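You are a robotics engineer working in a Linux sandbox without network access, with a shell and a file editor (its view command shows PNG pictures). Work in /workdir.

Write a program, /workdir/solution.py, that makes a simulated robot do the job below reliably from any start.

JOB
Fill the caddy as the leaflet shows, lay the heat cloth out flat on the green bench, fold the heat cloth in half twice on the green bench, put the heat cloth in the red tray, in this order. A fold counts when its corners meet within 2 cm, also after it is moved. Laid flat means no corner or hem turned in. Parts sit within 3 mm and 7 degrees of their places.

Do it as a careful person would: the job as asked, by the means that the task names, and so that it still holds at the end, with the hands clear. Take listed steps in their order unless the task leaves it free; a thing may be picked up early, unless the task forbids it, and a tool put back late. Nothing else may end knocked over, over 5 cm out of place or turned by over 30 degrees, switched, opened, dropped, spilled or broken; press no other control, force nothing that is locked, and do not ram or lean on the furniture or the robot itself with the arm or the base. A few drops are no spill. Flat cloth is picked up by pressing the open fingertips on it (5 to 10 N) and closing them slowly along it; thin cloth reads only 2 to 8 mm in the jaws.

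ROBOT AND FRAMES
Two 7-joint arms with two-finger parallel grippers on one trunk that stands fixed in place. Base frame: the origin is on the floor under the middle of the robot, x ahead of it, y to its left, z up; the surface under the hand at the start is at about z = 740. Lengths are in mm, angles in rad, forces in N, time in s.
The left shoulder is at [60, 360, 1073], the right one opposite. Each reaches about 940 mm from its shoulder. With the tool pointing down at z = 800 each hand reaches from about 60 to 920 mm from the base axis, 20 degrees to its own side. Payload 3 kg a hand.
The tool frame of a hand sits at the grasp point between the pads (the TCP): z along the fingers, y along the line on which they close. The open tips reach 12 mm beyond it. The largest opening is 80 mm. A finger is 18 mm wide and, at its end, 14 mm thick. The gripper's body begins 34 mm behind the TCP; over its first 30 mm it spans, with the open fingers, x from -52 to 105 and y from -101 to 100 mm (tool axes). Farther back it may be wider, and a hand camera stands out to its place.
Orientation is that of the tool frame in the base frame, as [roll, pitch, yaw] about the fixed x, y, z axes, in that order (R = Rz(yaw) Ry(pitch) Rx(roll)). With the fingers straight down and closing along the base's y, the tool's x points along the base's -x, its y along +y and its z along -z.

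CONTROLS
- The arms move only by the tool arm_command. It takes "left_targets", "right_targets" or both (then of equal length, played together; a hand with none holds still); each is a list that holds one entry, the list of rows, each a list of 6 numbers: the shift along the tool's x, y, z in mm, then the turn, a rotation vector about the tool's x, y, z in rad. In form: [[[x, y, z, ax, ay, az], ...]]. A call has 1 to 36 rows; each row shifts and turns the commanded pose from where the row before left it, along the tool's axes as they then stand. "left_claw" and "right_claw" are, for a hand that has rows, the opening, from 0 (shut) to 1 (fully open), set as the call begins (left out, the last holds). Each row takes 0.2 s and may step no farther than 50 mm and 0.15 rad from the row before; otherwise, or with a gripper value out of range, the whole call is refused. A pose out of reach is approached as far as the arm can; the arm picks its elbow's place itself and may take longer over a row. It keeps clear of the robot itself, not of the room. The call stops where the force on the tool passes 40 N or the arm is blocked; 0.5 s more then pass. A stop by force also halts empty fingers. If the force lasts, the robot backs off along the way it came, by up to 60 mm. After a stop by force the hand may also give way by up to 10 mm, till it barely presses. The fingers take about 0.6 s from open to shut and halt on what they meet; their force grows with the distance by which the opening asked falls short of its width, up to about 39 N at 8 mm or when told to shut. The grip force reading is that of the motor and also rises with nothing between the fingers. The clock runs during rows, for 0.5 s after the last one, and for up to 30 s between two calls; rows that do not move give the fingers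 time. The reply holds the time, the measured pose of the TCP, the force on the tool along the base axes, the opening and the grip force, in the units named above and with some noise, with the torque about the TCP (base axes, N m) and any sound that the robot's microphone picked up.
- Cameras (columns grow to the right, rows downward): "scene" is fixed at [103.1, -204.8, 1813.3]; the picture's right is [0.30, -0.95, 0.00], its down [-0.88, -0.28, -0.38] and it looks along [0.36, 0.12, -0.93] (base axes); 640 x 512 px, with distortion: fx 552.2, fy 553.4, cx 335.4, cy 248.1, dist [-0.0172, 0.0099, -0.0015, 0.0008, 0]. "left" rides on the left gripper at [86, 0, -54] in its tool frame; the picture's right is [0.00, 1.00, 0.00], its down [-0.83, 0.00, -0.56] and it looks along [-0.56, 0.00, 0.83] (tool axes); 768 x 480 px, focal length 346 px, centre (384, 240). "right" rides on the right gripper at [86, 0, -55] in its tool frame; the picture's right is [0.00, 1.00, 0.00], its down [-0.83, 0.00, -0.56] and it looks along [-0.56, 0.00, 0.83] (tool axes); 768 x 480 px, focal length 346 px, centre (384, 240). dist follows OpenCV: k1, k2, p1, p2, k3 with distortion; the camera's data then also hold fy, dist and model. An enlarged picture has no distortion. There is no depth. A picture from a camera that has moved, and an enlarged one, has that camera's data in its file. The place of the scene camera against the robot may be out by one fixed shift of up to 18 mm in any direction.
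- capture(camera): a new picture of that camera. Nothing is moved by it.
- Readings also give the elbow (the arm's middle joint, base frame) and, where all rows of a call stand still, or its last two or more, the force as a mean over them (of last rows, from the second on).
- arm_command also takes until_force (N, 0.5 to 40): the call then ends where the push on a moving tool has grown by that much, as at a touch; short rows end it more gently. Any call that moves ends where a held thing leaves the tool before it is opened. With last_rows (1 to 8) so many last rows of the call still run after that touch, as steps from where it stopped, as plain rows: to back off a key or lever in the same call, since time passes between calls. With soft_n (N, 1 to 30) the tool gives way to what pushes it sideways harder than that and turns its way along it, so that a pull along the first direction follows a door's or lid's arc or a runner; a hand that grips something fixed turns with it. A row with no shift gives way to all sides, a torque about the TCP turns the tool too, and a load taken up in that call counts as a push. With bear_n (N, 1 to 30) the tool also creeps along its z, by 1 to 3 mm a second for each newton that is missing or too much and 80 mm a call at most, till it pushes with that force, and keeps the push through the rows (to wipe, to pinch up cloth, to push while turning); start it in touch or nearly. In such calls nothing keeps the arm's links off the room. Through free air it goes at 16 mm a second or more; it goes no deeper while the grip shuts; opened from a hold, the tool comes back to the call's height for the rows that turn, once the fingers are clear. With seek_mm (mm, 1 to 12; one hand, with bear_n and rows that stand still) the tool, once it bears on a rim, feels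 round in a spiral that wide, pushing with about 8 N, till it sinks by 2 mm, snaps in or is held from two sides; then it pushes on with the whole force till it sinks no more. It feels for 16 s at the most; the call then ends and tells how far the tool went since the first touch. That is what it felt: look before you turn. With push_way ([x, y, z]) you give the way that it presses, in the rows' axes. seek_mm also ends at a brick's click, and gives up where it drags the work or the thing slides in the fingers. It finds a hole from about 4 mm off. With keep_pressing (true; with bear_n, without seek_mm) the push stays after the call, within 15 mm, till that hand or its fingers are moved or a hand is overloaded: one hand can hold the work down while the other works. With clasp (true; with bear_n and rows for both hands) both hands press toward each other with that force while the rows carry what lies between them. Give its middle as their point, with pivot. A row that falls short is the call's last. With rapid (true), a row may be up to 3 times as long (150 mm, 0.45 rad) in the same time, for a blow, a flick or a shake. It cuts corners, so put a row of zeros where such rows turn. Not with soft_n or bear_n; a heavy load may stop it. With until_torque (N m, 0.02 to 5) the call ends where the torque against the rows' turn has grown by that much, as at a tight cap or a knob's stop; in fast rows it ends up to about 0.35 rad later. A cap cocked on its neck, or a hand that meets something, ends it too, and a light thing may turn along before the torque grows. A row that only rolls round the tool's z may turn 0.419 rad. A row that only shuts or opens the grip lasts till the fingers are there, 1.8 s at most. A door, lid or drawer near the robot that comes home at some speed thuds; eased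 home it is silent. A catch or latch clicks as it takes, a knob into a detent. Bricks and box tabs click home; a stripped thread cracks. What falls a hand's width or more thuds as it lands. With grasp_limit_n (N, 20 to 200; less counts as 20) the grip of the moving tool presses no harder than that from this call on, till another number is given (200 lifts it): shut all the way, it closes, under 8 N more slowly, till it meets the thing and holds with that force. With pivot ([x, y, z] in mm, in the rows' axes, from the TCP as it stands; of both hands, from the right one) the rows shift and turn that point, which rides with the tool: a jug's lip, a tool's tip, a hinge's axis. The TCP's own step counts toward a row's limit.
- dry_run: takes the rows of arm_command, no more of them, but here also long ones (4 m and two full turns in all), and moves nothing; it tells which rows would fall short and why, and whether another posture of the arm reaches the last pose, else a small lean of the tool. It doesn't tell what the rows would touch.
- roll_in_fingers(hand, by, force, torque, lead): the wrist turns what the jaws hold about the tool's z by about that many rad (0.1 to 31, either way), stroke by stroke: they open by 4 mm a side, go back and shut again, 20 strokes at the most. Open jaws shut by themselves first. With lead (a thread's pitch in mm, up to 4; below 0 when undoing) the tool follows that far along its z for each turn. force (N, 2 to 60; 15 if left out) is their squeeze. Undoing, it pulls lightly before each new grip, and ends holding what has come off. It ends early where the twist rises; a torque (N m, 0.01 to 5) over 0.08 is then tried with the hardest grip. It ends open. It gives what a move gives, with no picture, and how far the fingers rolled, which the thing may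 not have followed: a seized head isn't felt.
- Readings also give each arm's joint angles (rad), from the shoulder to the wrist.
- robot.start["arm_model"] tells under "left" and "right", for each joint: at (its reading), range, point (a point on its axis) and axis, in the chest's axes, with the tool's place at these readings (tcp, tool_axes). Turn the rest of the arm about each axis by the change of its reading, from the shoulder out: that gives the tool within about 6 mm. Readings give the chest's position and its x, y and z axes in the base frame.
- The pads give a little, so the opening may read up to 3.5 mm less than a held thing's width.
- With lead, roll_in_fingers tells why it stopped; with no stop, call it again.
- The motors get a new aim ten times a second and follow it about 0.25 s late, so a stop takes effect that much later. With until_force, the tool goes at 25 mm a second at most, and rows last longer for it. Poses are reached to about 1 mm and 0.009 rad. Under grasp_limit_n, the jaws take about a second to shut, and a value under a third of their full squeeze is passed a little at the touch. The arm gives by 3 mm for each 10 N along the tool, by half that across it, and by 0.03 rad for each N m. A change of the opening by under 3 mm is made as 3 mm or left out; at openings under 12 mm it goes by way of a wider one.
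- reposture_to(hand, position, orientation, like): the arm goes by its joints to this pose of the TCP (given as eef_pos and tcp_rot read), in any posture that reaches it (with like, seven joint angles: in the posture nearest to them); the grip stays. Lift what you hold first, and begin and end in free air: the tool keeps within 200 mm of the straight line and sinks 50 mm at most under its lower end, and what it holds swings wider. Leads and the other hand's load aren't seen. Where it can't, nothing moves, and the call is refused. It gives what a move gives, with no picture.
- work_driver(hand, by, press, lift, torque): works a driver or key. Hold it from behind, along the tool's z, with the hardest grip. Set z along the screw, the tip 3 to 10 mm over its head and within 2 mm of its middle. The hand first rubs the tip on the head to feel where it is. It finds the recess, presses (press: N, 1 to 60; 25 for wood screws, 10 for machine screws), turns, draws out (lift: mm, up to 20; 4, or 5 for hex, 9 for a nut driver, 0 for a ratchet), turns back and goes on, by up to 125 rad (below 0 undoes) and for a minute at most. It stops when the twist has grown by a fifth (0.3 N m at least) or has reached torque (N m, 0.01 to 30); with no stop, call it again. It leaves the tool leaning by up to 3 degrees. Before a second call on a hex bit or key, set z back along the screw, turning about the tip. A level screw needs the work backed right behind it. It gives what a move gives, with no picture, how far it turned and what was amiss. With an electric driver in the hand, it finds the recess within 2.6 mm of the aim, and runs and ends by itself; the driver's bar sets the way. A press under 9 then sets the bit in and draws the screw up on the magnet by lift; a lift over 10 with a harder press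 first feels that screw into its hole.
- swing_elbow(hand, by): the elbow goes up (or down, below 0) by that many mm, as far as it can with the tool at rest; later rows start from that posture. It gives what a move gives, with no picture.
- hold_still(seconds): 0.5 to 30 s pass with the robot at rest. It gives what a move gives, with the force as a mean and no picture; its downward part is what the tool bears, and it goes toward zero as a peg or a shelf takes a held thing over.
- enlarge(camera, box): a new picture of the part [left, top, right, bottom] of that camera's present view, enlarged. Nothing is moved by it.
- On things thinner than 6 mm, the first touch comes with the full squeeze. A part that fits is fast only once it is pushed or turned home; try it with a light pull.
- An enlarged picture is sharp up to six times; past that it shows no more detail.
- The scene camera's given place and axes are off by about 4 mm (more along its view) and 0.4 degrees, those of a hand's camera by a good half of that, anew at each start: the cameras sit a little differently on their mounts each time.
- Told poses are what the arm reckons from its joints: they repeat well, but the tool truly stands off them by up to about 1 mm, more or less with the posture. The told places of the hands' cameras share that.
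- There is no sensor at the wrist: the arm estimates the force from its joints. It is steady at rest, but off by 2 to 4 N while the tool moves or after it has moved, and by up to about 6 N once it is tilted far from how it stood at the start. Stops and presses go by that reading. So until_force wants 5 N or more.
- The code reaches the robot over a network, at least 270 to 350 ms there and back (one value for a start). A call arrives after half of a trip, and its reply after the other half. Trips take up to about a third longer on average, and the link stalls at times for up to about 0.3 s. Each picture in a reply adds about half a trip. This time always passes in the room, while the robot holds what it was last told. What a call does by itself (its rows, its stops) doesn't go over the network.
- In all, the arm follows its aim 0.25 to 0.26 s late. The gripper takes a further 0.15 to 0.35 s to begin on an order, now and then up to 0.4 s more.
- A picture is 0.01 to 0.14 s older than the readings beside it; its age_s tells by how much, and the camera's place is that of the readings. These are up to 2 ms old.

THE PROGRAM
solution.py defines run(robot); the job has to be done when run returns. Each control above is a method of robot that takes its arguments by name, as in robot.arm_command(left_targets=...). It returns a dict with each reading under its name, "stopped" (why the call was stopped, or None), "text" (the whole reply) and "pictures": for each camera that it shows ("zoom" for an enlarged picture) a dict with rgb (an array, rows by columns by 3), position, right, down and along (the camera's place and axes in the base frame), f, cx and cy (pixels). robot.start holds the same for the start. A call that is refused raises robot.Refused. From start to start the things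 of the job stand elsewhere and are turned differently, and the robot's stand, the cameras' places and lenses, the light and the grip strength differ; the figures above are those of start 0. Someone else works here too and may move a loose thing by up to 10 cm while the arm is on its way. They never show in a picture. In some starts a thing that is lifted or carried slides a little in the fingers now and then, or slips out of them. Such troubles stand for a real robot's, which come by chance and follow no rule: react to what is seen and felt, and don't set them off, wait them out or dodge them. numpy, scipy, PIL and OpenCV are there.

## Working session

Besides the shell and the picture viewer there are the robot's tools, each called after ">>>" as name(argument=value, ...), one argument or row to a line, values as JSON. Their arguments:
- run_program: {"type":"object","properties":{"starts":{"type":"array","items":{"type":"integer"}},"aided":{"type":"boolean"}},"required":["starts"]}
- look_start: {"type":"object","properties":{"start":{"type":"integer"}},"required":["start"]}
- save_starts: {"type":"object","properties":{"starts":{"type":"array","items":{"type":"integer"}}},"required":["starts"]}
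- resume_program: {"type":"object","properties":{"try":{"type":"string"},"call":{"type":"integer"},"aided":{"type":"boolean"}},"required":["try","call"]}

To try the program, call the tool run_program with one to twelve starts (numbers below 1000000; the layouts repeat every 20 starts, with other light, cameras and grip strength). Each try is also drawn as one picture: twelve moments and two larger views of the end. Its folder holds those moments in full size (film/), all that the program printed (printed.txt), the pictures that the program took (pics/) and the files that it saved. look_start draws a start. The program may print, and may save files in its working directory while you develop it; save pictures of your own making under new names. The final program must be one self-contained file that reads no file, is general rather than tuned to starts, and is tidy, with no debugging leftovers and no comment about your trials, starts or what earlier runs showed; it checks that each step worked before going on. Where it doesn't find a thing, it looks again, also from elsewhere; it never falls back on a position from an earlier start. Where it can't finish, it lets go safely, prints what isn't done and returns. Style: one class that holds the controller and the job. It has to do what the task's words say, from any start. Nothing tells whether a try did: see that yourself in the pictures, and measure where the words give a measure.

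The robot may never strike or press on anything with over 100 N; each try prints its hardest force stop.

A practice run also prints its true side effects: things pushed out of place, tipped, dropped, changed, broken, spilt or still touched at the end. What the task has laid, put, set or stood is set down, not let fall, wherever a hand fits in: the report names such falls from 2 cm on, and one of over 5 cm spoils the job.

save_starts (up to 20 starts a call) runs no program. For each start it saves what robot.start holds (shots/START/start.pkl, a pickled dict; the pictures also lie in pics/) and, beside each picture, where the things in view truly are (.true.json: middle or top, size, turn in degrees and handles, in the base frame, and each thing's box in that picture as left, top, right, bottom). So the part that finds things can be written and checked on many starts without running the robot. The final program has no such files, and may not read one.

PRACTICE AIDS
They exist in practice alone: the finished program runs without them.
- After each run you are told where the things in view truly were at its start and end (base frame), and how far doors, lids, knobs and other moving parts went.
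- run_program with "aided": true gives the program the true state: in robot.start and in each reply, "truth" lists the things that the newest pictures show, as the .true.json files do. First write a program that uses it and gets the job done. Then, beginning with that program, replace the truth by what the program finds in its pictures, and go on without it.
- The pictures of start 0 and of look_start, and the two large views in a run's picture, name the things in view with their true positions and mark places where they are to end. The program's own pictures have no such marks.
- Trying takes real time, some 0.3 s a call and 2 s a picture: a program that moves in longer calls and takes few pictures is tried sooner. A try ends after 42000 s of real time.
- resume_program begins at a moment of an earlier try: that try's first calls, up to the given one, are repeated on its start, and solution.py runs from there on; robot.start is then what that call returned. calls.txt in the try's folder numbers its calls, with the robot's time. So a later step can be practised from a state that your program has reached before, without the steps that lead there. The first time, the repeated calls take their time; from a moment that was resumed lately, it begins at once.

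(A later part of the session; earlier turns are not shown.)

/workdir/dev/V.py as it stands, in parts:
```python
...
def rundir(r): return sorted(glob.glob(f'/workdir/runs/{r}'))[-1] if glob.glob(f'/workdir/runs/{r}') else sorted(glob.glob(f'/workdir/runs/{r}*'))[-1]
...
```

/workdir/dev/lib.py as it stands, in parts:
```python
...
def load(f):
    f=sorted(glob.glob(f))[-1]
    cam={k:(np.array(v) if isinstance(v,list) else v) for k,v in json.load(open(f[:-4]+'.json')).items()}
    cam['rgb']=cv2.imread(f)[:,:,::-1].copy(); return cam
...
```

```bash
cd /workdir; cat src/40_control.py; cat dev/hooks.py; cat src/final/run.py
```

```text
class Unfinished(Exception):
    """A step of the job could not be done."""


class Job:
    """The controller of both arms, and the job that it does with them."""

    def __init__(self, robot):
        self.robot = robot
        self.readings = robot.hold_still(seconds=0.5)
        self.cameras = {hand: self.camera_on(hand) for hand in SHOULDERS}
        self.parking = {'left': tool_pose((400, 330), 1080, -40), 'right': tool_pose((400, -350), 1080, 20)}
        self.bench = self.leaflet = self.tray = self.tray_home = self.caddy = self.covered = self.square = None
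        self.held = None   # the part that was last taken
        self.loose = []    # parts that stand on the bench
        self.seated = []   # parts that stand in the caddy
        self.failures = []  # poses of parts, and of the tool, at which a part could not be taken
        self.avoided = []  # places at which a pinch caught no cloth, or did no good
        self.released = []  # places at which the cloth was last let go

    # ------------------------------------------------------------ moving

    def pose(self, hand):
        """The tool's pose, with its yaw counted on through the turns that the wrist has made."""
        turn = Rotation.from_euler('xyz', self.readings[hand + '_tcp_rot']) * DOWN.inv()
        pose = np.r_[self.readings[hand + '_eef_pos'], turn.as_euler('ZYX', degrees=True)]
        twist = np.degrees(self.readings[hand + '_joint angles'][6]) * (1 if hand == 'left' else -1)
        rough = bearing(wrist_offset(hand, pose)) + twist
        pose[3] = rough + wrap(pose[3] - rough)
        return pose

    def poses(self):
        return {hand: self.pose(hand) for hand in SHOULDERS}

    def width(self, hand):
        return self.readings[hand + '_gripper_width']

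    def force(self, hand):
        return np.array(self.readings[hand + '_wrist_force'])

    def steps(self, paths, step):
        """The hands' common way through their paths, as poses by row and hand. All end together."""
        ways = [np.vstack([self.pose(hand), path]) for hand, path in paths.items()]
        corners = np.stack([np.pad(way, ((max(map(len, ways)) - len(way), 0), (0, 0)), 'edge') for way in ways], 1)
        poses = [corners[0]]
        for start, end in zip(corners, corners[1:]):
            turn = (orientation(start).inv() * orientation(start + (end - start) / 100)).magnitude() * 100
            count = max(norm(end[:, :3] - start[:, :3]).max() / step, turn.max() / 0.14, 0.5)
            poses.extend(np.linspace(start, end, int(np.ceil(count)) + 1)[1:])
        return np.array(poses)

    def move(self, paths, step=48.0, opening=None, rest=0, **options):
        """Lead each hand through its pose or list of poses. False if stopped or left short."""
        poses = self.steps(paths, step)
        poses = np.concatenate([poses] + [poses[-1:]] * rest)
        for first in range(0, len(poses) - 1, 36):
            command = dict(options)
            for index, hand in enumerate(paths):
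                command[hand + '_targets'] = [rows_between(poses[first:first + 37, index])]
                if opening is not None:
                    command[hand + '_claw'] = (opening[hand] if isinstance(opening, dict) else opening) / 80
            self.readings = self.robot.arm_command(**command)
            goals = poses[first:first + 37][-1]
            missed = max(norm(self.pose(hand)[:3] - goal[:3]) for hand, goal in zip(paths, goals))
            if self.readings['stopped'] or missed > 12:
                return False
        return True

    def grip(self, hands, opening, rows=1, **options):
        """Set the opening of hands that stand still, or with None keep it."""
        for hand in hands:
            options[hand + '_targets'] = [[[0.0] * 6] * rows]
            if opening is not None:
                options[hand + '_claw'] = opening / 80
        self.readings = self.robot.arm_command(**options)

    def can_follow(self, paths):
        """Whether the arms can go along these paths from where they are."""
        poses = self.steps(paths, 48.0)
        poses = poses[np.unique(np.linspace(0, len(poses) - 1, 37).astype(int))]
        rows = {hand + '_targets': [rows_between(poses[:, index])] for index, hand in enumerate(paths)}
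        try:
            return 'every row is in reach' in self.robot.dry_run(**rows)['text']
        except self.robot.Refused:
            return False

    def way(self, hand, start, goal, height):
        """Poses that lead up to a height at least, across within reach, and down to a goal."""
        def slow_climb(pose, top):  # among the things on the bench the rows are short
            return [raised(pose, level) for level in np.arange(pose[2] + 22, min(top - 10, 930), 22)]

        ends = raised([start, goal], 0)
        ends[:, 2] = np.maximum([start[2], goal[2]], height)
        count = 2 + int(max(norm(ends[1, :3] - ends[0, :3]) / 44, np.abs(ends[1, 3:] - ends[0, 3:]).sum() / 7.8))
        level = within_reach(hand, np.linspace(*ends, count))
        if self.leaflet is not None and height < LEAFLET_TOP + 40:
            if clearance(level, 60, leaflet_points(self.leaflet)).min() < 15:
                return self.way(hand, start, goal, height + 30)
        return np.vstack(slow_climb(start, ends[0, 2]) + [level] + slow_climb(goal, ends[1, 2])[::-1] + [goal])

    def travel(self, hand, goal, height, opening=None):
        """Go to a pose over the top of things, and come to rest there."""
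        return self.move({hand: self.way(hand, self.pose(hand), goal, height)}, opening=opening, rest=1)

    def reach(self, hand, goal, height, opening=None):
        """Travel with an empty hand. Where the arm jams, give it its usual posture, then the other arm too."""
        for jammed in ([], [hand], [OTHER[hand], hand]):
            for arm in jammed:
                self.reset_posture(arm)
            if self.travel(hand, goal, height, opening):
                return
        raise Unfinished(f'the {hand} hand cannot get to {np.round(goal[:3])}')

    def reset_posture(self, hand):
        self.move({hand: within_reach(hand, raised([self.pose(hand)], max(self.pose(hand)[2], 1090)))})
        home = tool_pose(SHOULDERS[hand] + (400, 0, 0), 1120)
        with suppress(self.robot.Refused):
            self.readings = self.robot.reposture_to(
                hand=hand, position=home[:3].tolist(), orientation=orientation(home).as_euler('xyz').tolist(),
                like=[0.1, 0.0, 0.1, 2.2, 0.0, 1.0, 0.2])

    # ------------------------------------------------------------ looking

    def tool(self, hand):
        return self.pose(hand)[:3], orientation(self.pose(hand))

    def camera_on(self, hand):
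        """How a hand's camera sits on its tool."""
        view = make_view(self.robot.capture(camera=hand)['pictures'][hand], self.tool(hand), self.width(hand))
        tcp, turn = self.tool(hand)
        return Record(offset=turn.inv().apply(view.position - tcp), axes=turn.inv().as_matrix() @ view.axes,
                      focal=view.focal, centre=view.centre, size=np.array(view.rgb.shape[1::-1]),
                      error=np.zeros(6), cast=None)

    def look(self, hand, target=None, half=0.0):
        """A view of a hand's camera: all of it, or enlarged to a half width around a target."""
        camera, (tcp, turn) = self.cameras[hand], self.tool(hand)
        if target is None:
            picture = self.robot.capture(camera=hand)['pictures'][hand]
        else:
            local = (turn.inv().apply(target - tcp) - camera.offset) @ camera.axes
            size = np.minimum(camera.size * half * camera.focal / local[2] / camera.size[1], camera.size / 2)
            middle = np.clip(camera.centre + camera.focal * local[:2] / local[2], size, camera.size - size)
            frame = np.r_[middle - size, middle + size].round().astype(int).tolist()
            picture = self.robot.enlarge(camera=hand, box=frame)['pictures']['zoom']
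        view = make_view(picture, (tcp, turn), self.width(hand))
        view.cast = camera.cast
        mount(view, camera.error)
        return view

    def look_from(self, place, height, pitch=34.0, yaw=0.0, target=None, half=0.0, hand='left'):
        """A view with a hand's camera at a place; a pitch of 34 makes it look straight down."""
        if not self.has_cloth(OTHER[hand]):
            self.park(OTHER[hand])
        pose = pose_with(self.cameras[hand].offset, at(place, height), tool_pose(place, 0, yaw, pitch))
        self.reach(hand, within_reach(hand, pose[None])[0], min(pose[2], 1060), opening=80)
        return self.look(hand, target, half)

    def park(self, hand):
        """Take a hand out of the way; first straight away from the other one, if that is near."""
        pose, away = self.pose(hand), self.pose(hand)[:3] - self.pose(OTHER[hand])[:3]
        if norm(pose[:3] - self.parking[hand][:3]) > 20:
            if norm(away) < 230:
                aside = pose + np.r_[unit(away[:2]) * 100, 0, 0.4 * (OUTWARD[hand] - pose[3]), 0, 0]
                self.travel(hand, raised(aside, max(pose[2], 930)), 930)
            self.reach(hand, self.parking[hand], 1000, opening=80)
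            if self.readings[hand + '_elbow'][2] < 1320:
                self.note('swing', hand, self.readings[hand + '_elbow'])
                with suppress(self.robot.Refused):
                    self.readings = self.robot.swing_elbow(hand=hand, by=1400 - self.readings[hand + '_elbow'][2])
                self.note('swung', self.readings[hand + '_elbow'])

    def things(self, but=None):
        """Points on each thing that rises high above the bench."""
        return ([caddy_points(self.caddy), leaflet_points(self.leaflet)]
                + [part_points(part.name, part.pose) for part in self.loose if part is not but]
                + [part_points(part.name, self.hole_pose(part.hole), HOLE_FLOOR) for part in self.seated])

    def obstacles(self, but=None):
        return np.vstack(self.things(but) + [tray_points(self.tray)])


# ---- dev hooks (not in the final file)
import os, pickle, time, traceback
np.set_printoptions(precision=2, suppress=True, linewidth=200)
def _note(self, *a):
    with open('log.txt', 'a') as f: f.write(f"[{self.readings['t']:.0f}] " + ' '.join(str(np.round(x, 2) if isinstance(x, (float, np.floating)) else x) for x in a).replace('array', '').replace('np.float64', '') + '\n')
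Job.note = _note
def _trace(name, show=lambda s, r, a: ''):
    f = getattr(Job, name)
    def g(self, *a, **k):
        r = f(self, *a, **k); t = show(self, r, a)
        if t is not None: self.note(name, t)
        return r
    setattr(Job, name, g)
def _odd(s, r, a):
    extra = [l for l in s.readings['text'].split('\n') if not l.startswith(('t:', 'left_', 'right_', 'stops so far', 'chest', 'left joints', 'right joints'))]
    if r is False and 'as much as was asked' not in str(extra): return (extra, [(h, s.pose(h).round(), np.atleast_2d(a[0][h])[-1].round()) for h in a[0]])
_trace('move', _odd)
_trace('can_follow', lambda s, r, a: None if r else 'no')
_trace('reset_posture')
_look = Job.look
def _keep(self, hand, *a, **k):
    v = _look(self, hand, *a, **k); self.nv = getattr(self, 'nv', 0) + 1
    os.makedirs('views', exist_ok=True)
    pickle.dump(dict(png=cv2.imencode('.png', v.rgb.astype(np.uint8))[1], hand=hand, told=v.told, focal=v.focal, centre=v.centre, cast=v.cast, err=self.cameras[hand].error,
                     pose=self.pose(hand), poses={h: self.pose(h) for h in SHOULDERS}, width=self.width(hand), t=self.readings['t'], truth=getattr(self.robot, 'last_truth', None),
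                     known={k: getattr(self, k, None) for k in ('caddy', 'leaflet', 'bench', 'tray')}), open(f'views/{self.nv:03d}.pkl', 'wb'))
    return v
Job.look = _keep
class Spy:
    def __init__(s, robot): s.r = robot; s.last_truth = None; s.Refused = robot.Refused; s.start = robot.start
    def __getattr__(s, n):
        f = getattr(s.r, n)
        def g(**k):
            r = f(**k)
            if n in ('capture', 'enlarge') and r.get('truth') is not None: s.last_truth = r['truth']
            return r
        return g
def ortho(cloth):
    pts = at(cloth.cells, BENCH + np.where(cloth.mask, cv2.GaussianBlur(cloth.heights, (0, 0), 2), 1.5))
    v = cloth.views[-1]; im = sample(v, v.rgb, pts); free = sample(v, v.free, pts) > 0.99
    for v in cloth.views[:-1]:
        im[~free] = sample(v, v.rgb, pts)[~free]; free |= sample(v, v.free, pts) > 0.99
    im = im * 170 / np.percentile(im[cloth.mask].max(-1), 80)
    return np.ascontiguousarray(np.clip(im, 0, 255).astype(np.uint8)[::-1, ::-1])
def _show(self, cloth, plan, tag=''):
    os.makedirs('steps', exist_ok=True); self.ns = getattr(self, 'ns', 0) + 1
    im = ortho(cloth); n = im.shape[0]
    px = lambda p: tuple(int(round(n - 1 - a)) for a in ((np.asarray(p)[:2] - cloth.cells[0, 0]) / 1.25)[::-1])
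    truth = [t for t in (getattr(self.robot, 'last_truth', None) or []) if 'own_corners' in t]
    pickle.dump(dict(cloth={k: v for k, v in vars(cloth).items() if k not in ('views', 'cells')}, origin=cloth.cells[0, 0], shape=cloth.cells.shape, im=cv2.imencode('.jpg', im, [1, 95])[1], truth=truth and truth[0],
                     plan=plan, view=self.nv, t=self.readings['t'], known={k: getattr(self, k, None) for k in ('caddy', 'leaflet', 'bench', 'tray', 'square')}), open(f'steps/{self.ns:02d}.pkl', 'wb'))
    for t in truth:
        for i, c in enumerate(t['own_corners']): cv2.circle(im, px(c), 3, (0, 255, 255), -1); cv2.putText(im, str(i), px(np.array(c[:2]) + (4, -4)), 0, 0.6, (0, 255, 255), 2)
    for hand, p in (plan.pinches.items() if plan else []):
        d = across(heading(p.along)) * p.opening / 2
        cv2.line(im, px(p.place - d), px(p.place + d), (255, 0, 255) if hand == 'left' else (255, 255, 0), 2)
    if hasattr(plan, 'track'):
        cv2.arrowedLine(im, px(plan.track[0]), px(plan.track[-1]), (255, 0, 255) if plan.hand == 'left' else (255, 255, 0), 2)
        for h, p in plan.pinches.items(): cv2.circle(im, px(p.place), 6, (255, 0, 255) if h == 'left' else (255, 255, 0), 1)
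    cv2.putText(im, f"{self.ns} t{self.readings['t']:.0f} {cloth.share:.2f} {tag}", (4, 20), 0, 0.7, (255, 255, 255), 2)
    cv2.imwrite(f'steps/{self.ns:02d}.png', im[..., ::-1])
    self.note('STEP', self.ns, truth and np.round(truth[0]['own_corners']).tolist(), plan and {h: (p.round(), round(plan.pinches[h].opening)) for h, p in plan.poses.items()})
Job.show = _show
def save_state(job): pickle.dump({k: v for k, v in vars(job).items() if k not in ('robot', 'readings')}, open('state.pkl', 'wb'))
def restore(robot, src):
    job = Job(Spy(robot)); n = os.getcwd().split('start')[-1]
    vars(job).update(pickle.load(open(f'/workdir/runs/{src}_start{n}/state.pkl', 'rb'))); job.nv = job.ns = 0; job.parking['right'][1] = max(job.tray[1] - 60, -480)
    return job
def guarded(job, f):
    try: f(job)
    except Unfinished as e: job.note('UNFINISHED', e)
    except Exception: job.note(traceback.format_exc()); print('CRASH')
    job.note('end')
def corners_now(job):
    job.robot.capture(camera='left')
    t = [t for t in job.robot.last_truth if 'own_corners' in t]
    return np.array(t[0]['own_corners']) if t else None
_trace('grip', lambda s, r, a: (s.readings['stopped'], [(h, s.pose(h)[:3], s.force(h), s.width(h)) for h in a[0]]) if s.readings['stopped'] else None)
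def _truth(self):
    t = [t for t in (self.robot.capture(camera='scene').get('truth') or []) if 'own_corners' in t] if self.robot.start.get('truth') else []
    if not t: return None
    c = np.array(t[0]['own_corners']); d = sorted(round(float(norm(a - b))) for a, b in combinations(c, 2))
    if d[-1] < 120 or d[1] < 60: return (c - c[0] * (1, 1, 0) - (0, 0, 741)).astype(int).tolist() if d[-1] < 120 else '', d[-1:] if d[-1] < 120 else d[:2]
    return c.astype(int).tolist(), d
Job.truth = _truth
def _c4(self):
    t = [t for t in (self.robot.capture(camera='scene').get('truth') or []) if 'own_corners' in t] if self.robot.start.get('truth') else []
    return np.array(t[0]['own_corners']) if t else None
def _mark(self, name, direction, plan=None):
    X = _c4(self); self.qplan = plan; self.draws = 0
    if X is not None: setattr(self, name, set(np.argsort(X[:, :2] @ heading(direction))[2:].tolist())); return getattr(self, name)
Job.mark = _mark
def _stack(self, aside):
    plan = self.qplan; X = _c4(self); self.draws = getattr(self, 'draws', 0) + 1
    if X is None: return
    I, B, A = self.inner, self.lower, {0, 1, 2, 3}
    try: order = [list(s)[0] for s in ((A - I) & B, I & B, I - B, A - I - B)]
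    except IndexError: order = [0, 1, 2, 3]
    h, = plan.poses; X = X[order]; self.D = max(norm(a - b) for a, b in combinations(X, 2)); z = X[:, 2] - 741; X = X - X[1]
    a, tw = plan.place[2], plan.twist; self.D2 = max(norm((a - b)[:2]) for a, b in combinations(X, 2))
    self.note('stack', aside, round(tw), (-X[:, :2] @ heading(a + tw)).round().astype(int), (-X[:, :2] @ heading(a - tw)).round().astype(int), z.astype(int), round(self.D), round(self.D2), self.width(h))
Job.stack = _stack
def _elbow(s, r, a):
    low = [(h, np.round(s.readings[h + '_elbow']), s.pose(h).round()) for h in a[0] if s.readings.get(h + '_elbow', [0, 0, 1e4])[2] < 1150]
    if low and s.readings['t'] > getattr(s, 'te', 0): s.te = s.readings['t'] + 30; return 'ELBOW', low
_trace('move', _elbow)
def _report(self, cloth, length, crease):
    corners, tips, _ = find_corners(cloth); sides = np.sort(side_lengths(corners))
    self.note('FOLDED', length, is_oblong(cloth, length), sides.round(), [height_near(cloth, t - w * 14, 14, 85) for t, w in loose_corners(cloth, crease)], self.truth()); self.show(cloth, None, f'{sides.round()}')
Job.report = _report

    def work(self):
        """Do the steps of the job in their order. If one fails, say what is left undone."""
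        steps = {'fill the caddy': self.fill_caddy, 'lay out, fold and put away the cloth': self.tidy_cloth}
        try:
            for name, step in list(steps.items()):
                step()
                del steps[name]
        except (Unfinished, self.robot.Refused) as trouble:
            print(f'Not done: {"; ".join(steps)} ({trouble}).')
        finally:
            try:
                self.clear_hands()
            except (Unfinished, self.robot.Refused) as trouble:
                print(f'Not done: clear the hands ({trouble}).')


def run(robot):
    Job(robot).work()
```

```bash
cd /workdir; cat src/50_caddy.py
```

```text
    # ------------------------------------------------------------ filling the caddy

    def survey(self, shift=0.0):
        """Views of the whole work area, with the bench, the leaflet, the tray and the caddy found in them."""
        views = [self.look_from((x - shift / 2, y + shift), 1230, pitch) for x, y, pitch in (
            (450, -20, 34), (450, 250, 34), (450, 520, 34), (570, 540, 15), (570, 300, 15), (570, 60, 15))]
        self.cameras['left'].cast = colour_cast(views)
        for view in views:
            view.cast = self.cameras['left'].cast
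        self.bench = find_bench(views)
        self.leaflet = find_leaflet(views, self.bench)
        self.tray = find_tray(views, self.bench)
        self.parking['right'][1] = max(self.tray[1] - 60, -480)
        self.caddy, _ = find_caddy(views, self.bench, (220, -250), (900, 720))
        cells = grid((200, -300), (900, 700), 10).reshape(-1, 2)
        self.covered = cells[blend(views, 'bench', at(cells, BENCH))[0] < 0.3]
        return views

    def calibrate_camera(self):
        """Use the caddy as a target, to learn how the left camera truly sits on its mount."""
        views = []
        for yaw, side, height in ((0, -90, 1040), (0, 50, 930), (-90, 0, 930), (-180, 0, 930)):
            self.reach('left', tool_pose(placed((-25, side), (*self.caddy[:2], yaw)), height, yaw), 930, opening=80)
            views.append(self.look('left', at(self.caddy, CADDY_TOP), 90))
        fit = calibrate(views, self.caddy)
        if fit is None:
            return None
        self.cameras['left'].error, self.caddy = fit
        return dot_colours(views, self.caddy)

    def room_at(self, cells):
        """How far places are from the caddy, the leaflet and the tray."""
        return np.min([gap(box(self.caddy, np.negative(CADDY_HALF), CADDY_HALF), cells),
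                       gap(box(self.leaflet, (0, -210), (193, 210)), cells),
                       gap(box(self.tray, (-115, -115), (115, 115)), cells)], 0)

    def find_loose(self, views, names):
        """Find the named parts where they stand on the bench."""
        cells = grid((200, -400), (900, 720), 2.5).reshape(-1, 2)
        cells = cells[(gap(self.bench, cells) < 0) & (self.room_at(cells) > 8)]
        for view in views:
            mount(view, self.cameras['left'].error)
        self.loose = [Record(name=name, pose=pose, sure=score > 0.5 and not self.failed_at(pose))
                      for name in dict.fromkeys(names)
                      for pose, score in find_parts(views, name, cells, names.count(name)) if score > 0.28]

    def failed_at(self, pose):
        """Whether a close look or a grip has already failed at about this place or tool pose."""
        return any(len(other) == len(pose) and norm((other - pose)[[0, 1, *range(3, len(pose))]]) < 30 for other in self.failures)

    def hole_pose(self, hole):
        return np.append(placed(hole, self.caddy), self.caddy[2])

    def fill_caddy(self):
        """Tubes by the dots at their holes, then the candles, the block and the glue."""
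        for shift in (0, 50, -50):
            views = self.survey(shift)
            colours = self.calibrate_camera()
            if colours:
                break
        else:
            raise Unfinished('the caddy was not found')
        places = dict(zip(colours, TUBE_HOLES))
        waiting = [Record(name=name, hole=hole, step=step, failures=0) for name, hole, step in zip(
            TUBE_COLOURS + ('candle', 'candle', 'block', 'glue'),
            [places[colour] for colour in TUBE_COLOURS] + CANDLE_HOLES + [BLOCK_HOLE, GLUE_HOLE],
            (1, 1, 1, 1, 2, 2, 3, 4))]
        self.find_loose(views, [slot.name for slot in waiting])
        while waiting:
            slot = min(waiting, key=lambda slot: (slot.step, slot.failures // 3))
            if self.seat_part(slot):
                waiting.remove(slot)
                self.seated.append(slot)
                waiting = waiting or self.empty_slots()
                if len(self.loose) >= len(waiting):
                    continue
            slot.failures += 1
            if slot.failures > 8:
                raise Unfinished(f'the {slot.name} part could not be put in the caddy')
            views = self.survey(40 * (slot.failures % 3 - 1))
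            self.find_loose(views, [slot.name for slot in waiting])
            if slot in waiting and not any(part.sure for part in self.loose if part.name == slot.name):
                self.right_part(views, slot.name)

    def empty_slots(self):
        """Look down on the caddy, and give back the slots in which no part shows."""
        self.loose, empty = [], self.seated
        for shift in ((0, 0), (-50, 40), (-50, -40)):
            views = [self.look_from(self.caddy[:2] + shift, 1200, target=at(self.caddy, CADDY_TOP + 50), half=110)]
            empty = [slot for slot in empty if top_shows(views, slot.name, self.hole_pose(slot.hole), HOLE_FLOOR) < 0.3]
            if not empty:
                break
        self.seated = [slot for slot in self.seated if slot not in empty]
        return empty

    def seat_part(self, slot):
        """Take a part to its hole, by way of a free spot on the bench if one grip will not do."""
        parts = [part for part in self.loose if part.name == slot.name]
        if not parts:
            return False
        part = max(parts, key=lambda part: (
            part.sure, clearance(tool_pose(part.pose, 810), 30, self.obstacles(part))[0]))
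        plan = self.plan_transfer(part, self.hole_pose(slot.hole), HOLE_FLOOR)
        if plan is None and self.move_aside(part):
            plan = self.plan_transfer(part, self.hole_pose(slot.hole), HOLE_FLOOR)
        if not (plan and self.pick_part(part, plan)):
            return False
        if self.insert_part(part, plan, slot.hole):
            return True
        if self.holds(part):
            self.set_down(part, plan.place[4])
        return False

    def free_spots(self):
        """Poses on the bench, in easy reach and clear of everything, turned as the caddy is; the best first."""
        cells = grid((250, -200), (750, 700), 20).reshape(-1, 2)
        cells = cells[np.abs(norm(cells - SHOULDERS['left'][:2]) - 480) < 100]
        room = np.minimum(KDTree(np.vstack([self.obstacles()[:, :2], self.covered])).query(cells)[0],
                          -gap(self.bench, cells))
        order = np.argsort(0.05 * norm(cells - self.caddy[:2]) - np.minimum(room, 140))
        return at(cells[order[room[order] >= min(room.max(), 70)]], self.caddy[2])

    def plan_transfer(self, part, goal, floor):
        """The best way to take a part to a goal that the arm can follow, or None."""
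        for plan in plan_transfers(part.name, part.pose, goal, floor, self.obstacles(part)):
            path = np.vstack([self.way('left', self.pose('left'), plan.pick, 930),
                              self.way('left', plan.pick, plan.place, plan.carry)])
            if self.can_follow({'left': path}):
                return plan
        return None

    def move_aside(self, part):
        """Stand a part on a free spot."""
        plan = self.plan_transfer(part, self.free_spots()[0], BENCH)
        return bool(plan) and self.pick_part(part, plan) and self.set_down(part, plan.place[4])

    def pick_part(self, part, plan):
        """Look closely at a standing part and grip it."""
        kind = PARTS[part.name]
        above = raised(plan.pick, max(895, BENCH + kind.height + 65))
        for stand in (above, within_reach('left', above[None] + (0, 0, 30, np.sign(-40 - above[3]) * 50, 0, 0))[0]):
            self.reach('left', stand, 930, 2 * kind.radius + 14)
            pose, sure = fit_part(self.look('left', at(part.pose, BENCH + kind.height / 2), 70), part.name, part.pose)
            self.note('fit', part.name, pose, sure)
            if sure > 0.52:
                yaw = plan.pick[3] + (wrap(pose[2] - plan.pick[3], 90) if kind.square else 0)
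                grip = tool_pose(pose[:2] + heading(yaw) * plan.shift, plan.pick[2], yaw, plan.pick[4])
                return self.move({'left': raised(grip, above[2] - 10)}) and self.take(part, grip, at(pose, BENCH))
        self.failures.append(part.pose)
        return False

    def take(self, part, grip, foot):
        """Come down on a part and grip it. Notes where its foot then is in the tool's frame."""
        opening = self.width('left')
        if not self.move({'left': grip}, step=22, rest=1):
            return False
        self.grip(['left'], 0)
        if not self.holds(part):
            self.grip(['left'], opening)
            return False
        tcp, turn = self.tool('left')
        part.foot = turn.inv().apply(foot - tcp) * (1, 0, 1)
        self.held, self.loose = part, [other for other in self.loose if other is not part]
        return True

    def holds(self, part):
        return abs(self.width('left') - 2 * PARTS[part.name].radius + 1) < 3

    def foot(self, part):
        """Where the foot of the held part is."""
        tcp, turn = self.tool('left')
        return tcp + turn.apply(part.foot)

    def carry(self, part, place, height, pose):
        """Bring the held part over a place. False if it is no longer in the fingers."""
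        goal = pose_with(part.foot, at(place, height), pose)
        self.travel('left', goal, goal[2] - height + CARRY)
        return self.holds(part)

    def lower(self, part, place, height, pose):
        """Lower the foot of the held part toward a place and height, till it touches."""
        self.move({'left': pose_with(part.foot, at(place, height), pose)}, step=5, until_force=6)
        self.note('depth', self.foot(part)[2], self.force('left'), self.width('left'))

    def let_go(self, middle):
        """Open the fingers a little, bring them over the part's middle so that they cannot catch it, and rise."""
        self.grip(['left'], self.width('left') + 5)
        pose = np.r_[middle[:2], self.pose('left')[2:]]
        self.move({'left': [pose, pose + (0, 0, 24, 0, 0, 0)]}, step=8)
        self.move({'left': raised(pose, 930)}, step=22)

    def set_down(self, part, pitch, lying=None):
        """Put the held part on a free spot of the bench, with the hand at a pitch.

        A part that lies, at the given angle to the hand, is laid so that it can be stood up from there.
        """
        def options():
            for spot in self.free_spots()[:60:3]:
                height = pose_with(part.foot, at(spot, BENCH), tool_pose(spot, 0, 0, pitch))[2]
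                poses, room, cost = grip_options(part.name, spot, height, pitch, 0, 40, points)
                twist = np.abs(poses[:, 3] - bearing(spot[:2] - SHOULDERS['left'][:2]) + 75)
                order = np.argsort(cost - np.minimum(room, 30) + 0.05 * twist)
                for pose in poses[order[room[order] > 8]][::1 if PARTS[part.name].square else 4][:6]:
                    if lying is None or any(plan.upright for plan in plan_rightings(
                            part.name, np.append(spot[:2], wrap(pose[3] + lying)), points, [0])):
                        if self.can_follow({'left': self.way('left', now, pose, height - BENCH + CARRY)}):
                            yield spot, pose

        points, now = self.obstacles(), self.pose('left')
        spot, pose = next(options(), (self.free_spots()[0], now))
        if not self.carry(part, spot, BENCH + 30, pose):
            return False
        self.lower(part, spot, BENCH - 10, pose)
        part.pose, part.sure = np.append(self.foot(part)[:2], spot[2]), True
        self.let_go(self.pose('left'))
        if lying is None and abs(pose[4] - pitch) < 5:
            self.loose.append(part)
        return True

    def right_part(self, views, name):
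        """Look for a part that lies on the bench, and stand it up."""
        doubtful = [part for part in self.loose if part.name == name]
        self.loose = [part for part in self.loose if part.name != name]
        cells = grid((200, -120), (900, 720), 3)
        allowed = (gap(self.bench, cells) < 0) & (self.room_at(cells) > 3) & ~heap(views, cells)
        for part in self.loose:
            allowed &= (norm(cells - part.pose[:2]) > 25) | (not part.sure)
        for _ in range(3):
            part = Record(name=name, pose=find_lying(views, name, cells, allowed)[0])
            allowed &= norm(cells - part.pose[:2]) > 45
            for _ in range(4):
                part.pose = self.inspect_lying(name, part.pose)
                if part.pose is None:
                    break
                if self.handle_lying(part):
                    return
        self.loose += doubtful

    def inspect_lying(self, name, rough):
        """The pose of a lying part from close above, or None if it is not there."""
        yaw = bearing(rough[:2] - SHOULDERS['left'][:2])
        try:
            view = self.look_from(rough, 1100, yaw=yaw, target=at(rough, BENCH), half=110)
        except Unfinished:
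            return None
        cells = grid(rough[:2] - 100, rough[:2] + 100, 1.5)
        pose, score = find_lying([view], name, cells, (self.room_at(cells) > 3) & ~heap([view], cells))
        self.note('lying', name, pose, score)
        return top_forward(view, name, pose) if score > 0.38 else None

    def handle_lying(self, part):
        """Stand a lying part up (then True), or else make room around it."""
        for plan in plan_rightings(part.name, part.pose, self.obstacles()):
            if not self.failed_at(plan.pick) and self.can_follow({'left': self.way('left', self.pose('left'), plan.pick, 960)}):
                self.note('righting', plan)
                if (self.travel('left', raised(plan.pick, 900), 960, plan.opening)
                        and self.take(part, plan.pick, plan.foot)):
                    return self.set_down(part, plan.pitch, None if plan.upright else -plan.turn) and plan.upright
                self.failures.append(plan.pick)
                self.reset_posture('left')
                return False
        near = [other for other in self.loose if norm(other.pose[:2] - part.pose[:2]) < 150]
        if near:
            self.move_aside(min(near, key=lambda other: norm(other.pose[:2] - part.pose[:2])))
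        return False

    def refit_caddy(self, part):
        """Measure the caddy again, with a part in the hand. False if it was not where it had been."""
        def view_of(half):
            view = self.look('left', at(self.caddy, CADDY_TOP), half)
            hide(view, self.foot(part) + list(product((-17, 17), (-17, 17), (-15, PARTS[part.name].height))))
            return view

        view = view_of(100)
        for slot in self.seated:
            hide(view, part_points(slot.name, self.hole_pose(slot.hole), HOLE_FLOOR))
        pose, share = fit_outline([view], caddy_outline, self.caddy, (6, 4, 2, 1.2), True)
        self.note('caddy', pose - self.caddy, share)
        if share > 0.55:
            self.caddy = pose
            return True
        self.move({'left': within_reach('left', raised([self.pose('left')], 1120))}, rest=1)
        self.caddy, _ = find_caddy([view_of(500)], self.bench, self.caddy[:2] - 240, self.caddy[:2] + 240)
        return False

    def insert_part(self, part, plan, hole):
        """Carry the held part over its hole, aim, and lower it till it stands in it."""
        planned = self.caddy[2]
        for _ in range(3):
            back = heading(plan.place[3]) * min(plan.place[4], 0) * 4  # keeps the caddy in view
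            if not self.carry(part, self.hole_pose(hole)[:2] + back, CARRY, plan.place):
                return False
            if self.refit_caddy(part):
                break
        else:
            return False
        pose = plan.place + (0, 0, 0, wrap(self.caddy[2] - planned), 0, 0)
        place = self.hole_pose(hole)
        if not (self.move({'left': [pose_with(part.foot, at(place, height), pose)
                                    for height in (CARRY, CADDY_TOP + 30)]}, step=22)
                and self.move({'left': pose_with(part.foot, at(place, CADDY_TOP + 18), pose)}, step=6, rest=1)):
            return False
        middle = self.pose('left')
        for seek in (3, 6, 0):
            self.lower(part, place, HOLE_FLOOR + (plan.drop or -5), pose)
            held = self.holds(part)
            if not held or self.foot(part)[2] < CADDY_TOP - 6:
                self.let_go(middle)
                return held or self.is_seated(part.name, hole)
            if seek:
                down = orientation(pose).inv().apply(-UP).tolist()
                self.grip(['left'], 0, rows=3, bear_n=8, seek_mm=seek, push_way=down)
                place = self.foot(part)
        return False

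    def is_seated(self, name, hole):
        """Whether the hand's camera, from where it is, shows the part standing on the hole's floor."""
        pose = self.hole_pose(hole)
        view = self.look('left', at(pose, HOLE_FLOOR + PARTS[name].height / 2), 80)
        fit, sure = fit_part(view, name, pose, HOLE_FLOOR)
        self.note('seated', name, fit - pose, sure)
        return sure > 0.45 and norm(fit[:2] - pose[:2]) < 3
```

```bash
cd /workdir; sed -n 1,60p runs/140_start287/log.txt | cut -c1-220; ls runs/140_start287 runs/140_start287/film | head -40
```

```text
[59] fit red [592.58 286.17   0.  ] 1.0
[67] caddy [0.14 0.56 0.01] 1.0
[74] depth 748.0 [0.9 0.8 0. ] 22.1
[83] fit black [552.77 114.22   0.  ] 0.91
[91] caddy [-0.31 -0.16  0.11] 0.76
[97] depth 795.5 [-0.6  0.3  0.9] 21.6
[115] depth 795.3 [ 0.3 -0.6  0. ] 21.4
[134] depth 795.3 [ 1.   1.  -1.6] 21.4
[141] depth 739.6 [ 0.6 -0.3  1. ] 21.4
[189] fit black [329.19   1.38   0.  ] 0.83
[198] caddy [-0.17 -0.45  0.07] 0.74
[203] depth 795.1 [-0.4 -0.5  0.8] 21.9
[221] depth 795.1 [ 0.  -0.3 -0.3] 21.9
[240] depth 794.8 [ 0.3 -0.9  1.4] 21.8
[247] depth 739.3 [ 0.4 -0.4  0.7] 21.8
[293] fit black [328.89   0.29   0.  ] 0.83
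[302] caddy [-0.03 -0.46  0.05] 0.76
[307] depth 795.5 [-0.1  0.2  0.5] 21.9
[326] depth 795.4 [0.3 0.2 2.1] 21.9
[340] grip ('stopped in row 3 (left hand): it sank and bears again, or is held from two sides; the commanded pose is now the measured one', [('left', ([434.3, 193. , 863.3]), ([-0.4,  0.5,  0.3]), 21.9)])
[342] depth 773.81 [-0.2  0.1  0.1] 21.9
[348] depth 739.71 [-0.1 -0.8  0.7] 21.9
[396] fit blue [572.79 230.59   0.  ] 0.72
[405] caddy [-0.36 -0.38  0.08] 0.9
[412] depth 747.8 [ 0.2 -1.4  1.2] 21.9
[420] fit green [483.95 375.77   0.  ] 0.91
[429] caddy [-0.19  0.18 -0.  ] 0.83
[436] depth 748.1 [1.1 0.6 1.1] 21.8
[445] fit black [327.83   1.18   0.  ] 0.81
[454] caddy [0.49 0.22 0.02] 0.7
[461] depth 747.61 [1.5 0.1 1.4] 21.4
[472] fit candle [278.26 315.18  -0.  ] 0.89
[482] caddy [-0.17  0.25 -0.07] 0.72
[488] depth 773.1 [ 0.8  0.3 -0.6] 17.6
[495] grip ('stopped in row 3 (left hand): the force on the tool passed its limit at 44 N (the readings are from after the stop); the commanded pose is now the measured one', [('left', ([374.3, 203.7, 806. ]), ([ 1.6,  3
[497] depth 747.61 [ 1.3  2.5 -0.1] 17.6
[506] fit candle [422.65 359.78  -0.  ] 1.0
[515] caddy [-1.18  1.37 -0.4 ] 0.73
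[523] depth 747.81 [1.5 0.8 1. ] 17.6
[534] fit block [616.89  76.3   82.69] 1.0
[543] caddy [-0.13  0.65 -0.17] 0.63
[549] depth 773.9 [-0.8  1.4  2.5] 25.3
[556] grip ('stopped in row 3 (left hand): it sank and bears again, or is held from two sides; the commanded pose is now the measured one', [('left', ([405.7, 132.1, 794.7]), ([ 1.5, -0.8,  1.5]), 25.3)])
[558] depth 757.21 [ 1.7 -1.5 -1.7] 25.3
[568] fit glue [506.47 304.92  -0.  ] 0.75
[577] caddy [-2.27  4.81 -0.06] 0.73
[583] depth 773.0 [ 1.1 -0.4 -0.4] 26.8
[604] depth 747.8 [2.1 1.  2.1] 26.8
[651] fit red [ 527.66 -267.05   -0.  ] 0.1
[654] fit red [ 527.59 -269.1     0.  ] 0.0
[685] lying red [649.12 292.95 293.92] 0.8
[689] lying red [649.01 293.11 294.08] 0.81
[693] lying red [649.09 293.01 294.31] 0.8
[696] lying red [649.23 292.93 294.06] 0.81
[701] lying red [648.96 293.13 294.25] 0.8
[705] lying red [649.04 292.51 294.15] 0.82
[708] lying red [648.93 292.84 294.03] 0.81
[712] lying red [649.18 293.   294.16] 0.78
[716] lying red [649.25 293.08 294.04] 0.78
[720] lying red [648.83 292.54 294.08] 0.83
runs/140_start287:
calls.txt
film
film.png
log.txt
pics
printed.txt
solution.py
views

runs/140_start287/film:
00_0s.png
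01_56s.png
02_91s.png
03_164s.png
04_268s.png
05_390s.png
06_602s.png
07_836s.png
08_1098s.png
09_1285s.png
10_1510s.png
11_1747s.png
```

```bash
cd /workdir; cat src/20_hand.py; sed -n 1,50p src/10_vision.py; cat dev/V.py
```

```text
# ---------------------------------------------------------------- the hand and its ways
# A tool pose is (x, y, z, yaw, pitch, roll). With all angles zero the fingers point down, close
# along y, and the camera is on the robot's side. Pitch leans the wrist away from the camera.

DOWN = Rotation.from_euler('y', 180, degrees=True)
SHOULDERS = {'left': np.array([60.0, 360.0, 1073.0]), 'right': np.array([60.0, -360.0, 1073.0])}
OTHER = {'left': 'right', 'right': 'left'}
WRIST_REACH = (292.0, 768.0)
OUTWARD = {'left': -90.0, 'right': 90.0}  # yaws at which the hands face each other, cameras outward
LOOKING = {'left': 70.0, 'right': -70.0}  # yaws at which the cameras reach farthest across the bench
LEAFLET_TOP = BENCH + 265
CARRY = HOLE_FLOOR + TUBE.height + 28  # height at which the foot of a part clears all others


def orientation(poses):
    return Rotation.from_euler('ZYX', np.asarray(poses, float)[..., 3:], degrees=True) * DOWN


def tool_pose(place, height, yaw=0.0, pitch=0.0, roll=0.0):
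    return np.array([place[0], place[1], height, yaw, pitch, roll], float)


def raised(poses, height):
    poses = np.array(poses, float)
    poses[..., 2] = height
    return poses


def pose_with(point, place, pose):
    """The pose, shifted so that a point of the tool's frame comes to a place."""
    return np.r_[place - orientation(pose).apply(point), pose[3:]]


def rows_between(poses):
    """The rows of a command that leads through the poses."""
    turns = orientation(poses)
    back = turns[:-1].inv()
    return np.hstack([back.apply(np.diff(poses[:, :3], axis=0)), (back * turns[1:]).as_rotvec()]).tolist()


def wrist_offset(hand, poses):
    """From the shoulder to the wrist."""
    return poses[..., :3] - 210 * orientation(poses).apply(UP) - SHOULDERS[hand]


def strain(hand, poses):
    """How far poses go beyond the arm's easy range, in mm of reach or degrees of twist."""
    offset = wrist_offset(hand, poses)
    twist = (poses[..., 3] - bearing(offset.T)) * (1 if hand == 'left' else -1)
    return np.max([WRIST_REACH[0] - norm(offset), norm(offset) - WRIST_REACH[1], -200 - twist, twist - 110], 0)


def within_reach(hand, poses):
    """The poses, shifted toward or away from the shoulder as far as the arm needs it."""
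    offset = wrist_offset(hand, poses)
    low, high = (np.sqrt(np.maximum(limit ** 2 - offset[:, 2] ** 2, 0)) for limit in WRIST_REACH)
    level = norm(offset[:, :2])
    poses = poses.copy()
    poses[:, :2] += unit(offset[:, :2]) * (np.clip(level, low, high) - level)[:, None]
    return poses


def clearance(poses, opening, points, closing=False):
    """For each pose, how near the hand comes to any of the points; negative where it covers one."""
    half, inner = opening / 2, -1e3 if closing else opening / 2
    boxes = np.array([  # spans along the tool's x, sideways from its middle, and behind the TCP
        (-9, 9, inner, half + 14, -12, 6), (-9, 9, inner, half + 17, 6, 12), (-9, 9, inner, half + 21, 12, 17),
        (-10, 10, inner, half + 26, 17, 35), (-21, 21, -1e3, 101, 34, 100), (-27, 27, -1e3, 101, 55, 100),
        (-52, 0, -1e3, 17, 44, 100), (0, 80, -1e3, 17, 69, 100), (75, 106, -1e3, 16, 49, 100),
        (-58, 58, -1e3, 58, 100, 280)], np.float32)
    poses = np.atleast_2d(poses)
    nearest = np.full(len(poses), 60.0)
    for index, (pose, axes) in enumerate(zip(poses, orientation(poses).as_matrix())):
        local = ((points - pose[:3]) @ axes * (1, 1, -1)).astype(np.float32)
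        local[:, 1] = np.abs(local[:, 1])
        local = local[(np.abs(local[:, :2]).max(1) < 150) & (local[:, 2] > -50), None]
        if len(local):
            outside = np.maximum(boxes[:, ::2] - local, local - boxes[:, 1::2])
            nearest[index] = (norm(np.maximum(outside, 0)) + np.minimum(outside.max(-1), 0)).min()
    return nearest


def part_points(name, pose, foot=BENCH):
    """Points on the surface of an upright part."""
    part = PARTS[name]
    rim = placed(ring(part.radius, 16, part.square)[0], pose)
    top = part.height if name in TUBE_COLOURS else part.band[1]
    layers = [at(rim, foot + height) for height in np.arange(top, 20, -9)]
    return np.vstack(layers + [at([pose] * 3, foot + np.linspace(top, part.height, 3))])


def caddy_points(pose):
    return at(placed(grid((-85, -55), (86, 56), 10).reshape(-1, 2), pose), CADDY_TOP)


def leaflet_points(pose):
    points = grid((0, -216), (193, 217), 12).reshape(-1, 2)
    heights = np.interp(points[:, 0], (0, 136, 160, 193), (BENCH + 15, LEAFLET_TOP, LEAFLET_TOP, BENCH + 15))
    return at(placed(points, pose), heights)


def tray_points(pose):
    return at(placed(ring(115, 80, square=True)[0], pose), BENCH + 30)


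def grip_options(name, pose, height, pitch, shift, opening, points):
    """The tool poses within reach that hold a standing part, with the room that each leaves."""
    yaws = pose[2] + np.arange(-450, 451, 90 if PARTS[name].square else 5)
    poses = np.column_stack([at(pose[:2] + heading(yaws) * shift, height), yaws, 0 * yaws + pitch, 0 * yaws])
    strains = np.maximum(strain('left', poses), strain('left', poses + (0, 0, 70, 0, 0, 0)))
    poses, strains = poses[strains < 0], strains[strains < 0]
    room = clearance(poses, opening, points[norm(points[:, :2] - pose[:2]) < 230]) if len(poses) else strains
    return poses, room, 0.02 * np.maximum(strains + 30, 0)


def plan_transfers(name, start, goal, floor, points):
    """Ways to take a part from one pose to another, best first.

    The hand keeps its lean, so that the part stays upright. A deep grip holds best; where neighbours
    leave no room for it, it is higher or off centre, or ends a little above the floor of the hole.
    """
    part = PARTS[name]
    shifts, drops = ((0, -4, 4), (0, 6, 12, 16) if floor > BENCH else (0,)) if part.square else ((0,), (0,))
    plans = []
    for grip, pitch, shift, drop in product(part.grips, range(-30, 31, 10), shifts, drops):
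        base = 0.15 * (grip - part.grips[0]) + max(0.04 * pitch, -0.08 * pitch) + 0.2 * abs(shift) + 0.13 * drop
        if len(plans) >= 8 and base > sorted(plan.cost for plan in plans)[7]:
            continue
        picks, pick_room, pick_cost = grip_options(name, start, BENCH + grip, pitch, shift,
                                                   2 * part.radius + 14, points)
        places, room, cost = grip_options(name, goal, floor + drop + grip, pitch, shift, 2 * part.radius + 3, points)
        pick_cost = pick_cost + 0.06 * np.maximum(12 - pick_room, 0) ** 2 + 1e3 * (pick_room < 2)
        cost = cost + 0.25 * np.maximum(3 - room, 0) ** 2 + 1e3 * (room < -4)
        costs = base + pick_cost[:, None] + cost + 0.003 * np.abs(picks[:, 3:4] - places[:, 3])
        if costs.size and costs.min() < 1e3:
            pick, place = np.unravel_index(costs.argmin(), costs.shape)
            plans.append(Record(pick=picks[pick], place=places[place], shift=shift, drop=drop, cost=costs.min(),
                                carry=CARRY + grip))
    return sorted(plans, key=lambda plan: plan.cost)[:8]


def plan_rightings(name, pose, points, skews=(0, -40, 40)):
    """Ways to grip a part that lies, best first, each with the pitch at which the hand sets it down.

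    A hand that leans far enough can stand the part up; the arm does that best with a lean to its side.
    Otherwise it only takes the part to a better place. Fingers that close askew turn the part their way.
    """
    part = PARTS[name]
    middle, plans = part.band[1] / 2, []
    for turn, pitch, share, skew in product(range(-540, 541, 180), (-27, -14, 0, 15, 30, 50), (0.45, 0.6, 0.75), skews):
        place = placed((2 * middle * share - middle, 0), pose)
        pick = tool_pose(place, BENCH + 17 - 2 * (pitch == 0), pose[2] + turn + skew, pitch)
        upright = not skew and pitch == (-27 if turn % 360 else 50) and 2 * middle * share > 36
        twist = abs(pick[3] - bearing(place - SHOULDERS['left'][:2]) + 60)
        if strain('left', raised([pick] * 2, (pick[2], 960))).max() > 0 or (abs(pitch) > 20 and twist > 80):
            continue
        opening = 2 * part.radius + (34 if skew else 16)
        room = clearance(pick, opening, points)[0]
        if room > 2:
            foot = at(placed((-middle, 0), pose), BENCH + part.radius) if upright else at(place, BENCH)
            cost = 0.1 * abs(2 * middle * share - 65) + 0.02 * twist + 0.4 * abs(skew) - min(room, 12) - 8 * upright
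            plans.append(Record(pick=pick, opening=opening, foot=foot, upright=upright, turn=turn, cost=cost,
                                pitch=pitch + upright * (90 if turn % 360 else -90)))
    return sorted(plans, key=lambda plan: plan.cost)[:8]
"""Fill the stringer caddy, spread the heat cloth, fold it twice and put it in the red tray.

Lengths are in mm and angles in degrees, in the robot's base frame, unless said otherwise.
"""
import re
from contextlib import suppress
from itertools import combinations, islice, product
from types import SimpleNamespace as Record

import cv2
import numpy as np
from scipy.ndimage import binary_fill_holes, map_coordinates, minimum_filter1d
from scipy.optimize import least_squares
from scipy.spatial import KDTree
from scipy.spatial.transform import Rotation

BENCH = 740.0
UP = np.array([0.0, 0.0, 1.0])

# The caddy in its own frame: x along the rows, y toward the row of tubes.
CADDY_HALF = (85.0, 55.0)
CADDY_TOP = BENCH + 34
HOLE_FLOOR = BENCH + 8
TUBE_HOLES = [(-63.0, 28.0), (-21.0, 28.0), (21.0, 28.0), (63.0, 28.0)]
DOTS = [(x, 7.0) for x, _ in TUBE_HOLES]
CANDLE_HOLES = [(-60.0, -28.0), (-20.0, -28.0)]
BLOCK_HOLE = (19.0, -28.0)
GLUE_HOLE = (60.0, -28.0)
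HOLE_RADII = [11.9] * 4 + [9.7, 9.7, 14.0, 14.9]
TUBE_COLOURS = ('red', 'black', 'blue', 'green')

# Per kind of part: the band of heights that shows its colour, and the heights to grip it at.
TUBE = Record(radius=11.1, height=114.0, band=(101.5, 113.2), grips=(90, 100, 108), square=False)
PARTS = {
    **{colour: TUBE for colour in TUBE_COLOURS},
    'candle': Record(radius=9.0, height=85.0, band=(0.0, 74.8), grips=(58, 65, 72), square=False),
    'block': Record(radius=12.8, height=50.0, band=(0.3, 49.6), grips=(43, 46, 50), square=True),
    'glue': Record(radius=13.8, height=88.0, band=(0.0, 62.0), grips=(57, 61, 65), square=False),
}

# Ranges of log(red/green), log(blue/green) and log(green), each relative to the bench's own.
COLOURS = {
    'red': ((0.7, 9), (-0.17, 0.5), (-9, 9)),
    'black': ((0.02, 0.4), (0.05, 0.48), (-9, -0.15)),
    'blue': ((-0.5, 0.15), (0.48, 9), (-9, 9)),
    'green': ((-9, 0.02), (-9, -0.27), (-9, 9)),
    'candle': ((0.06, 0.36), (0.01, 0.38), (-0.6, 9)),
    'block': ((0.14, 0.45), (-0.25, 0.2), (-0.85, 9)),
    'glue': ((-9, -0.05), (0.38, 9), (-9, 9)),
    'wood': ((0.35, 0.75), (-0.42, -0.07), (-0.4, 9)),
import sys,glob,pickle,time,os
sys.path.insert(0,'/workdir/dev')
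for _f in sorted(glob.glob('/workdir/src/[123]*.py')): exec(open(_f).read())
np.set_printoptions(precision=2,suppress=True,linewidth=200)
def rundir(r): return sorted(glob.glob(f'/workdir/runs/{r}'))[-1] if glob.glob(f'/workdir/runs/{r}') else sorted(glob.glob(f'/workdir/runs/{r}*'))[-1]
def vload(r,n):
    d=pickle.load(open(f'{rundir(r)}/views/{n:03d}.pkl','rb')); p,A=d['told']
    v=make_view(dict(rgb=cv2.imdecode(d['png'],1),position=p,right=A[:,0],down=A[:,1],along=A[:,2],f=d['focal'],cx=d['centre'][0]+.5,cy=d['centre'][1]+.5),(d['pose'][:3],orientation(d['pose'])),d['width'])
    v.cast=d['cast']; mount(v,d['err']); v.d=d; v.n=n; return v
def nviews(r): return len(glob.glob(f'{rundir(r)}/views/*.pkl'))
def sheet(ims,cols,W,name='/workdir/v/m.png'):
    ims=[cv2.resize(np.clip(i,0,255).astype(np.uint8),(W,int(i.shape[0]*W/i.shape[1])),interpolation=cv2.INTER_AREA) for i in ims]; H=max(i.shape[0] for i in ims)
    M=np.zeros((H*((len(ims)+cols-1)//cols),W*cols,3),np.uint8)
    for k,i in enumerate(ims): M[k//cols*H:k//cols*H+i.shape[0],k%cols*W:(k%cols+1)*W]=i if i.ndim==3 else i[...,None]
    cv2.imwrite(name,M[:,:,::-1])
def dots(im,px,col=(255,255,0),r=1):
    for p in np.reshape(px,(-1,2)): cv2.circle(im,(int(round(p[0])),int(round(p[1]))),r,col,-1)
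    return im
def caption(im,t,s=0.9):
    im=np.ascontiguousarray(np.clip(im,0,255).astype(np.uint8)); cv2.putText(im,str(t),(5,int(28*s)),0,s,(255,255,0),2); return im
if __name__=='__main__':
    r=sys.argv[1]; ns=eval(f'list(range(1,{nviews(r)}+1))[{sys.argv[2]}]') if ':' in sys.argv[2] else [int(a) for a in sys.argv[2:]]
    V=[vload(r,n) for n in ns]; sheet([caption(v.rgb,f"{v.n} t{v.d['t']:.0f}") for v in V],int(os.environ.get('C',3)),int(os.environ.get('W',480)))
```

```bash
cd /workdir; cat > /tmp/a.py <<'E'
import sys; sys.path.insert(0,'/workdir/dev')
from V import *
r='140_start287'
for n in range(10,62):
    d=pickle.load(open(f'{rundir(r)}/views/{n:03d}.pkl','rb'))
    T=[(t['name'],np.round(t.get('middle',t.get('top'))).astype(int).tolist()) for t in (d['truth'] or []) if 'tube' in t['name'] and ('red' in t['name'] or 'black' in t['name'])]
    print(n,round(d['t']),d['pose'].round(),T)
E
python /tmp/a.py | awk 'NR<6 || NR%3==0'; W=500 C=2 python dev/V.py 140_start287 12 14 
```

```text
AttributeError: 'NoneType' object has no attribute 'rint'

The above exception was the direct cause of the following exception:

Traceback (most recent call last):
  File "/tmp/a.py", line 6, in <module>
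    T=[(t['name'],np.round(t.get('middle',t.get('top'))).astype(int).tolist()) for t in (d['truth'] or []) if 'tube' in t['name'] and ('red' in t['name'] or 'black' in t['name'])]
                  ~~~~~~~~^^^^^^^^^^^^^^^^^^^^^^^^^^^^^^
TypeError: loop of ufunc does not support argument 0 of type NoneType which has no callable rint method
```

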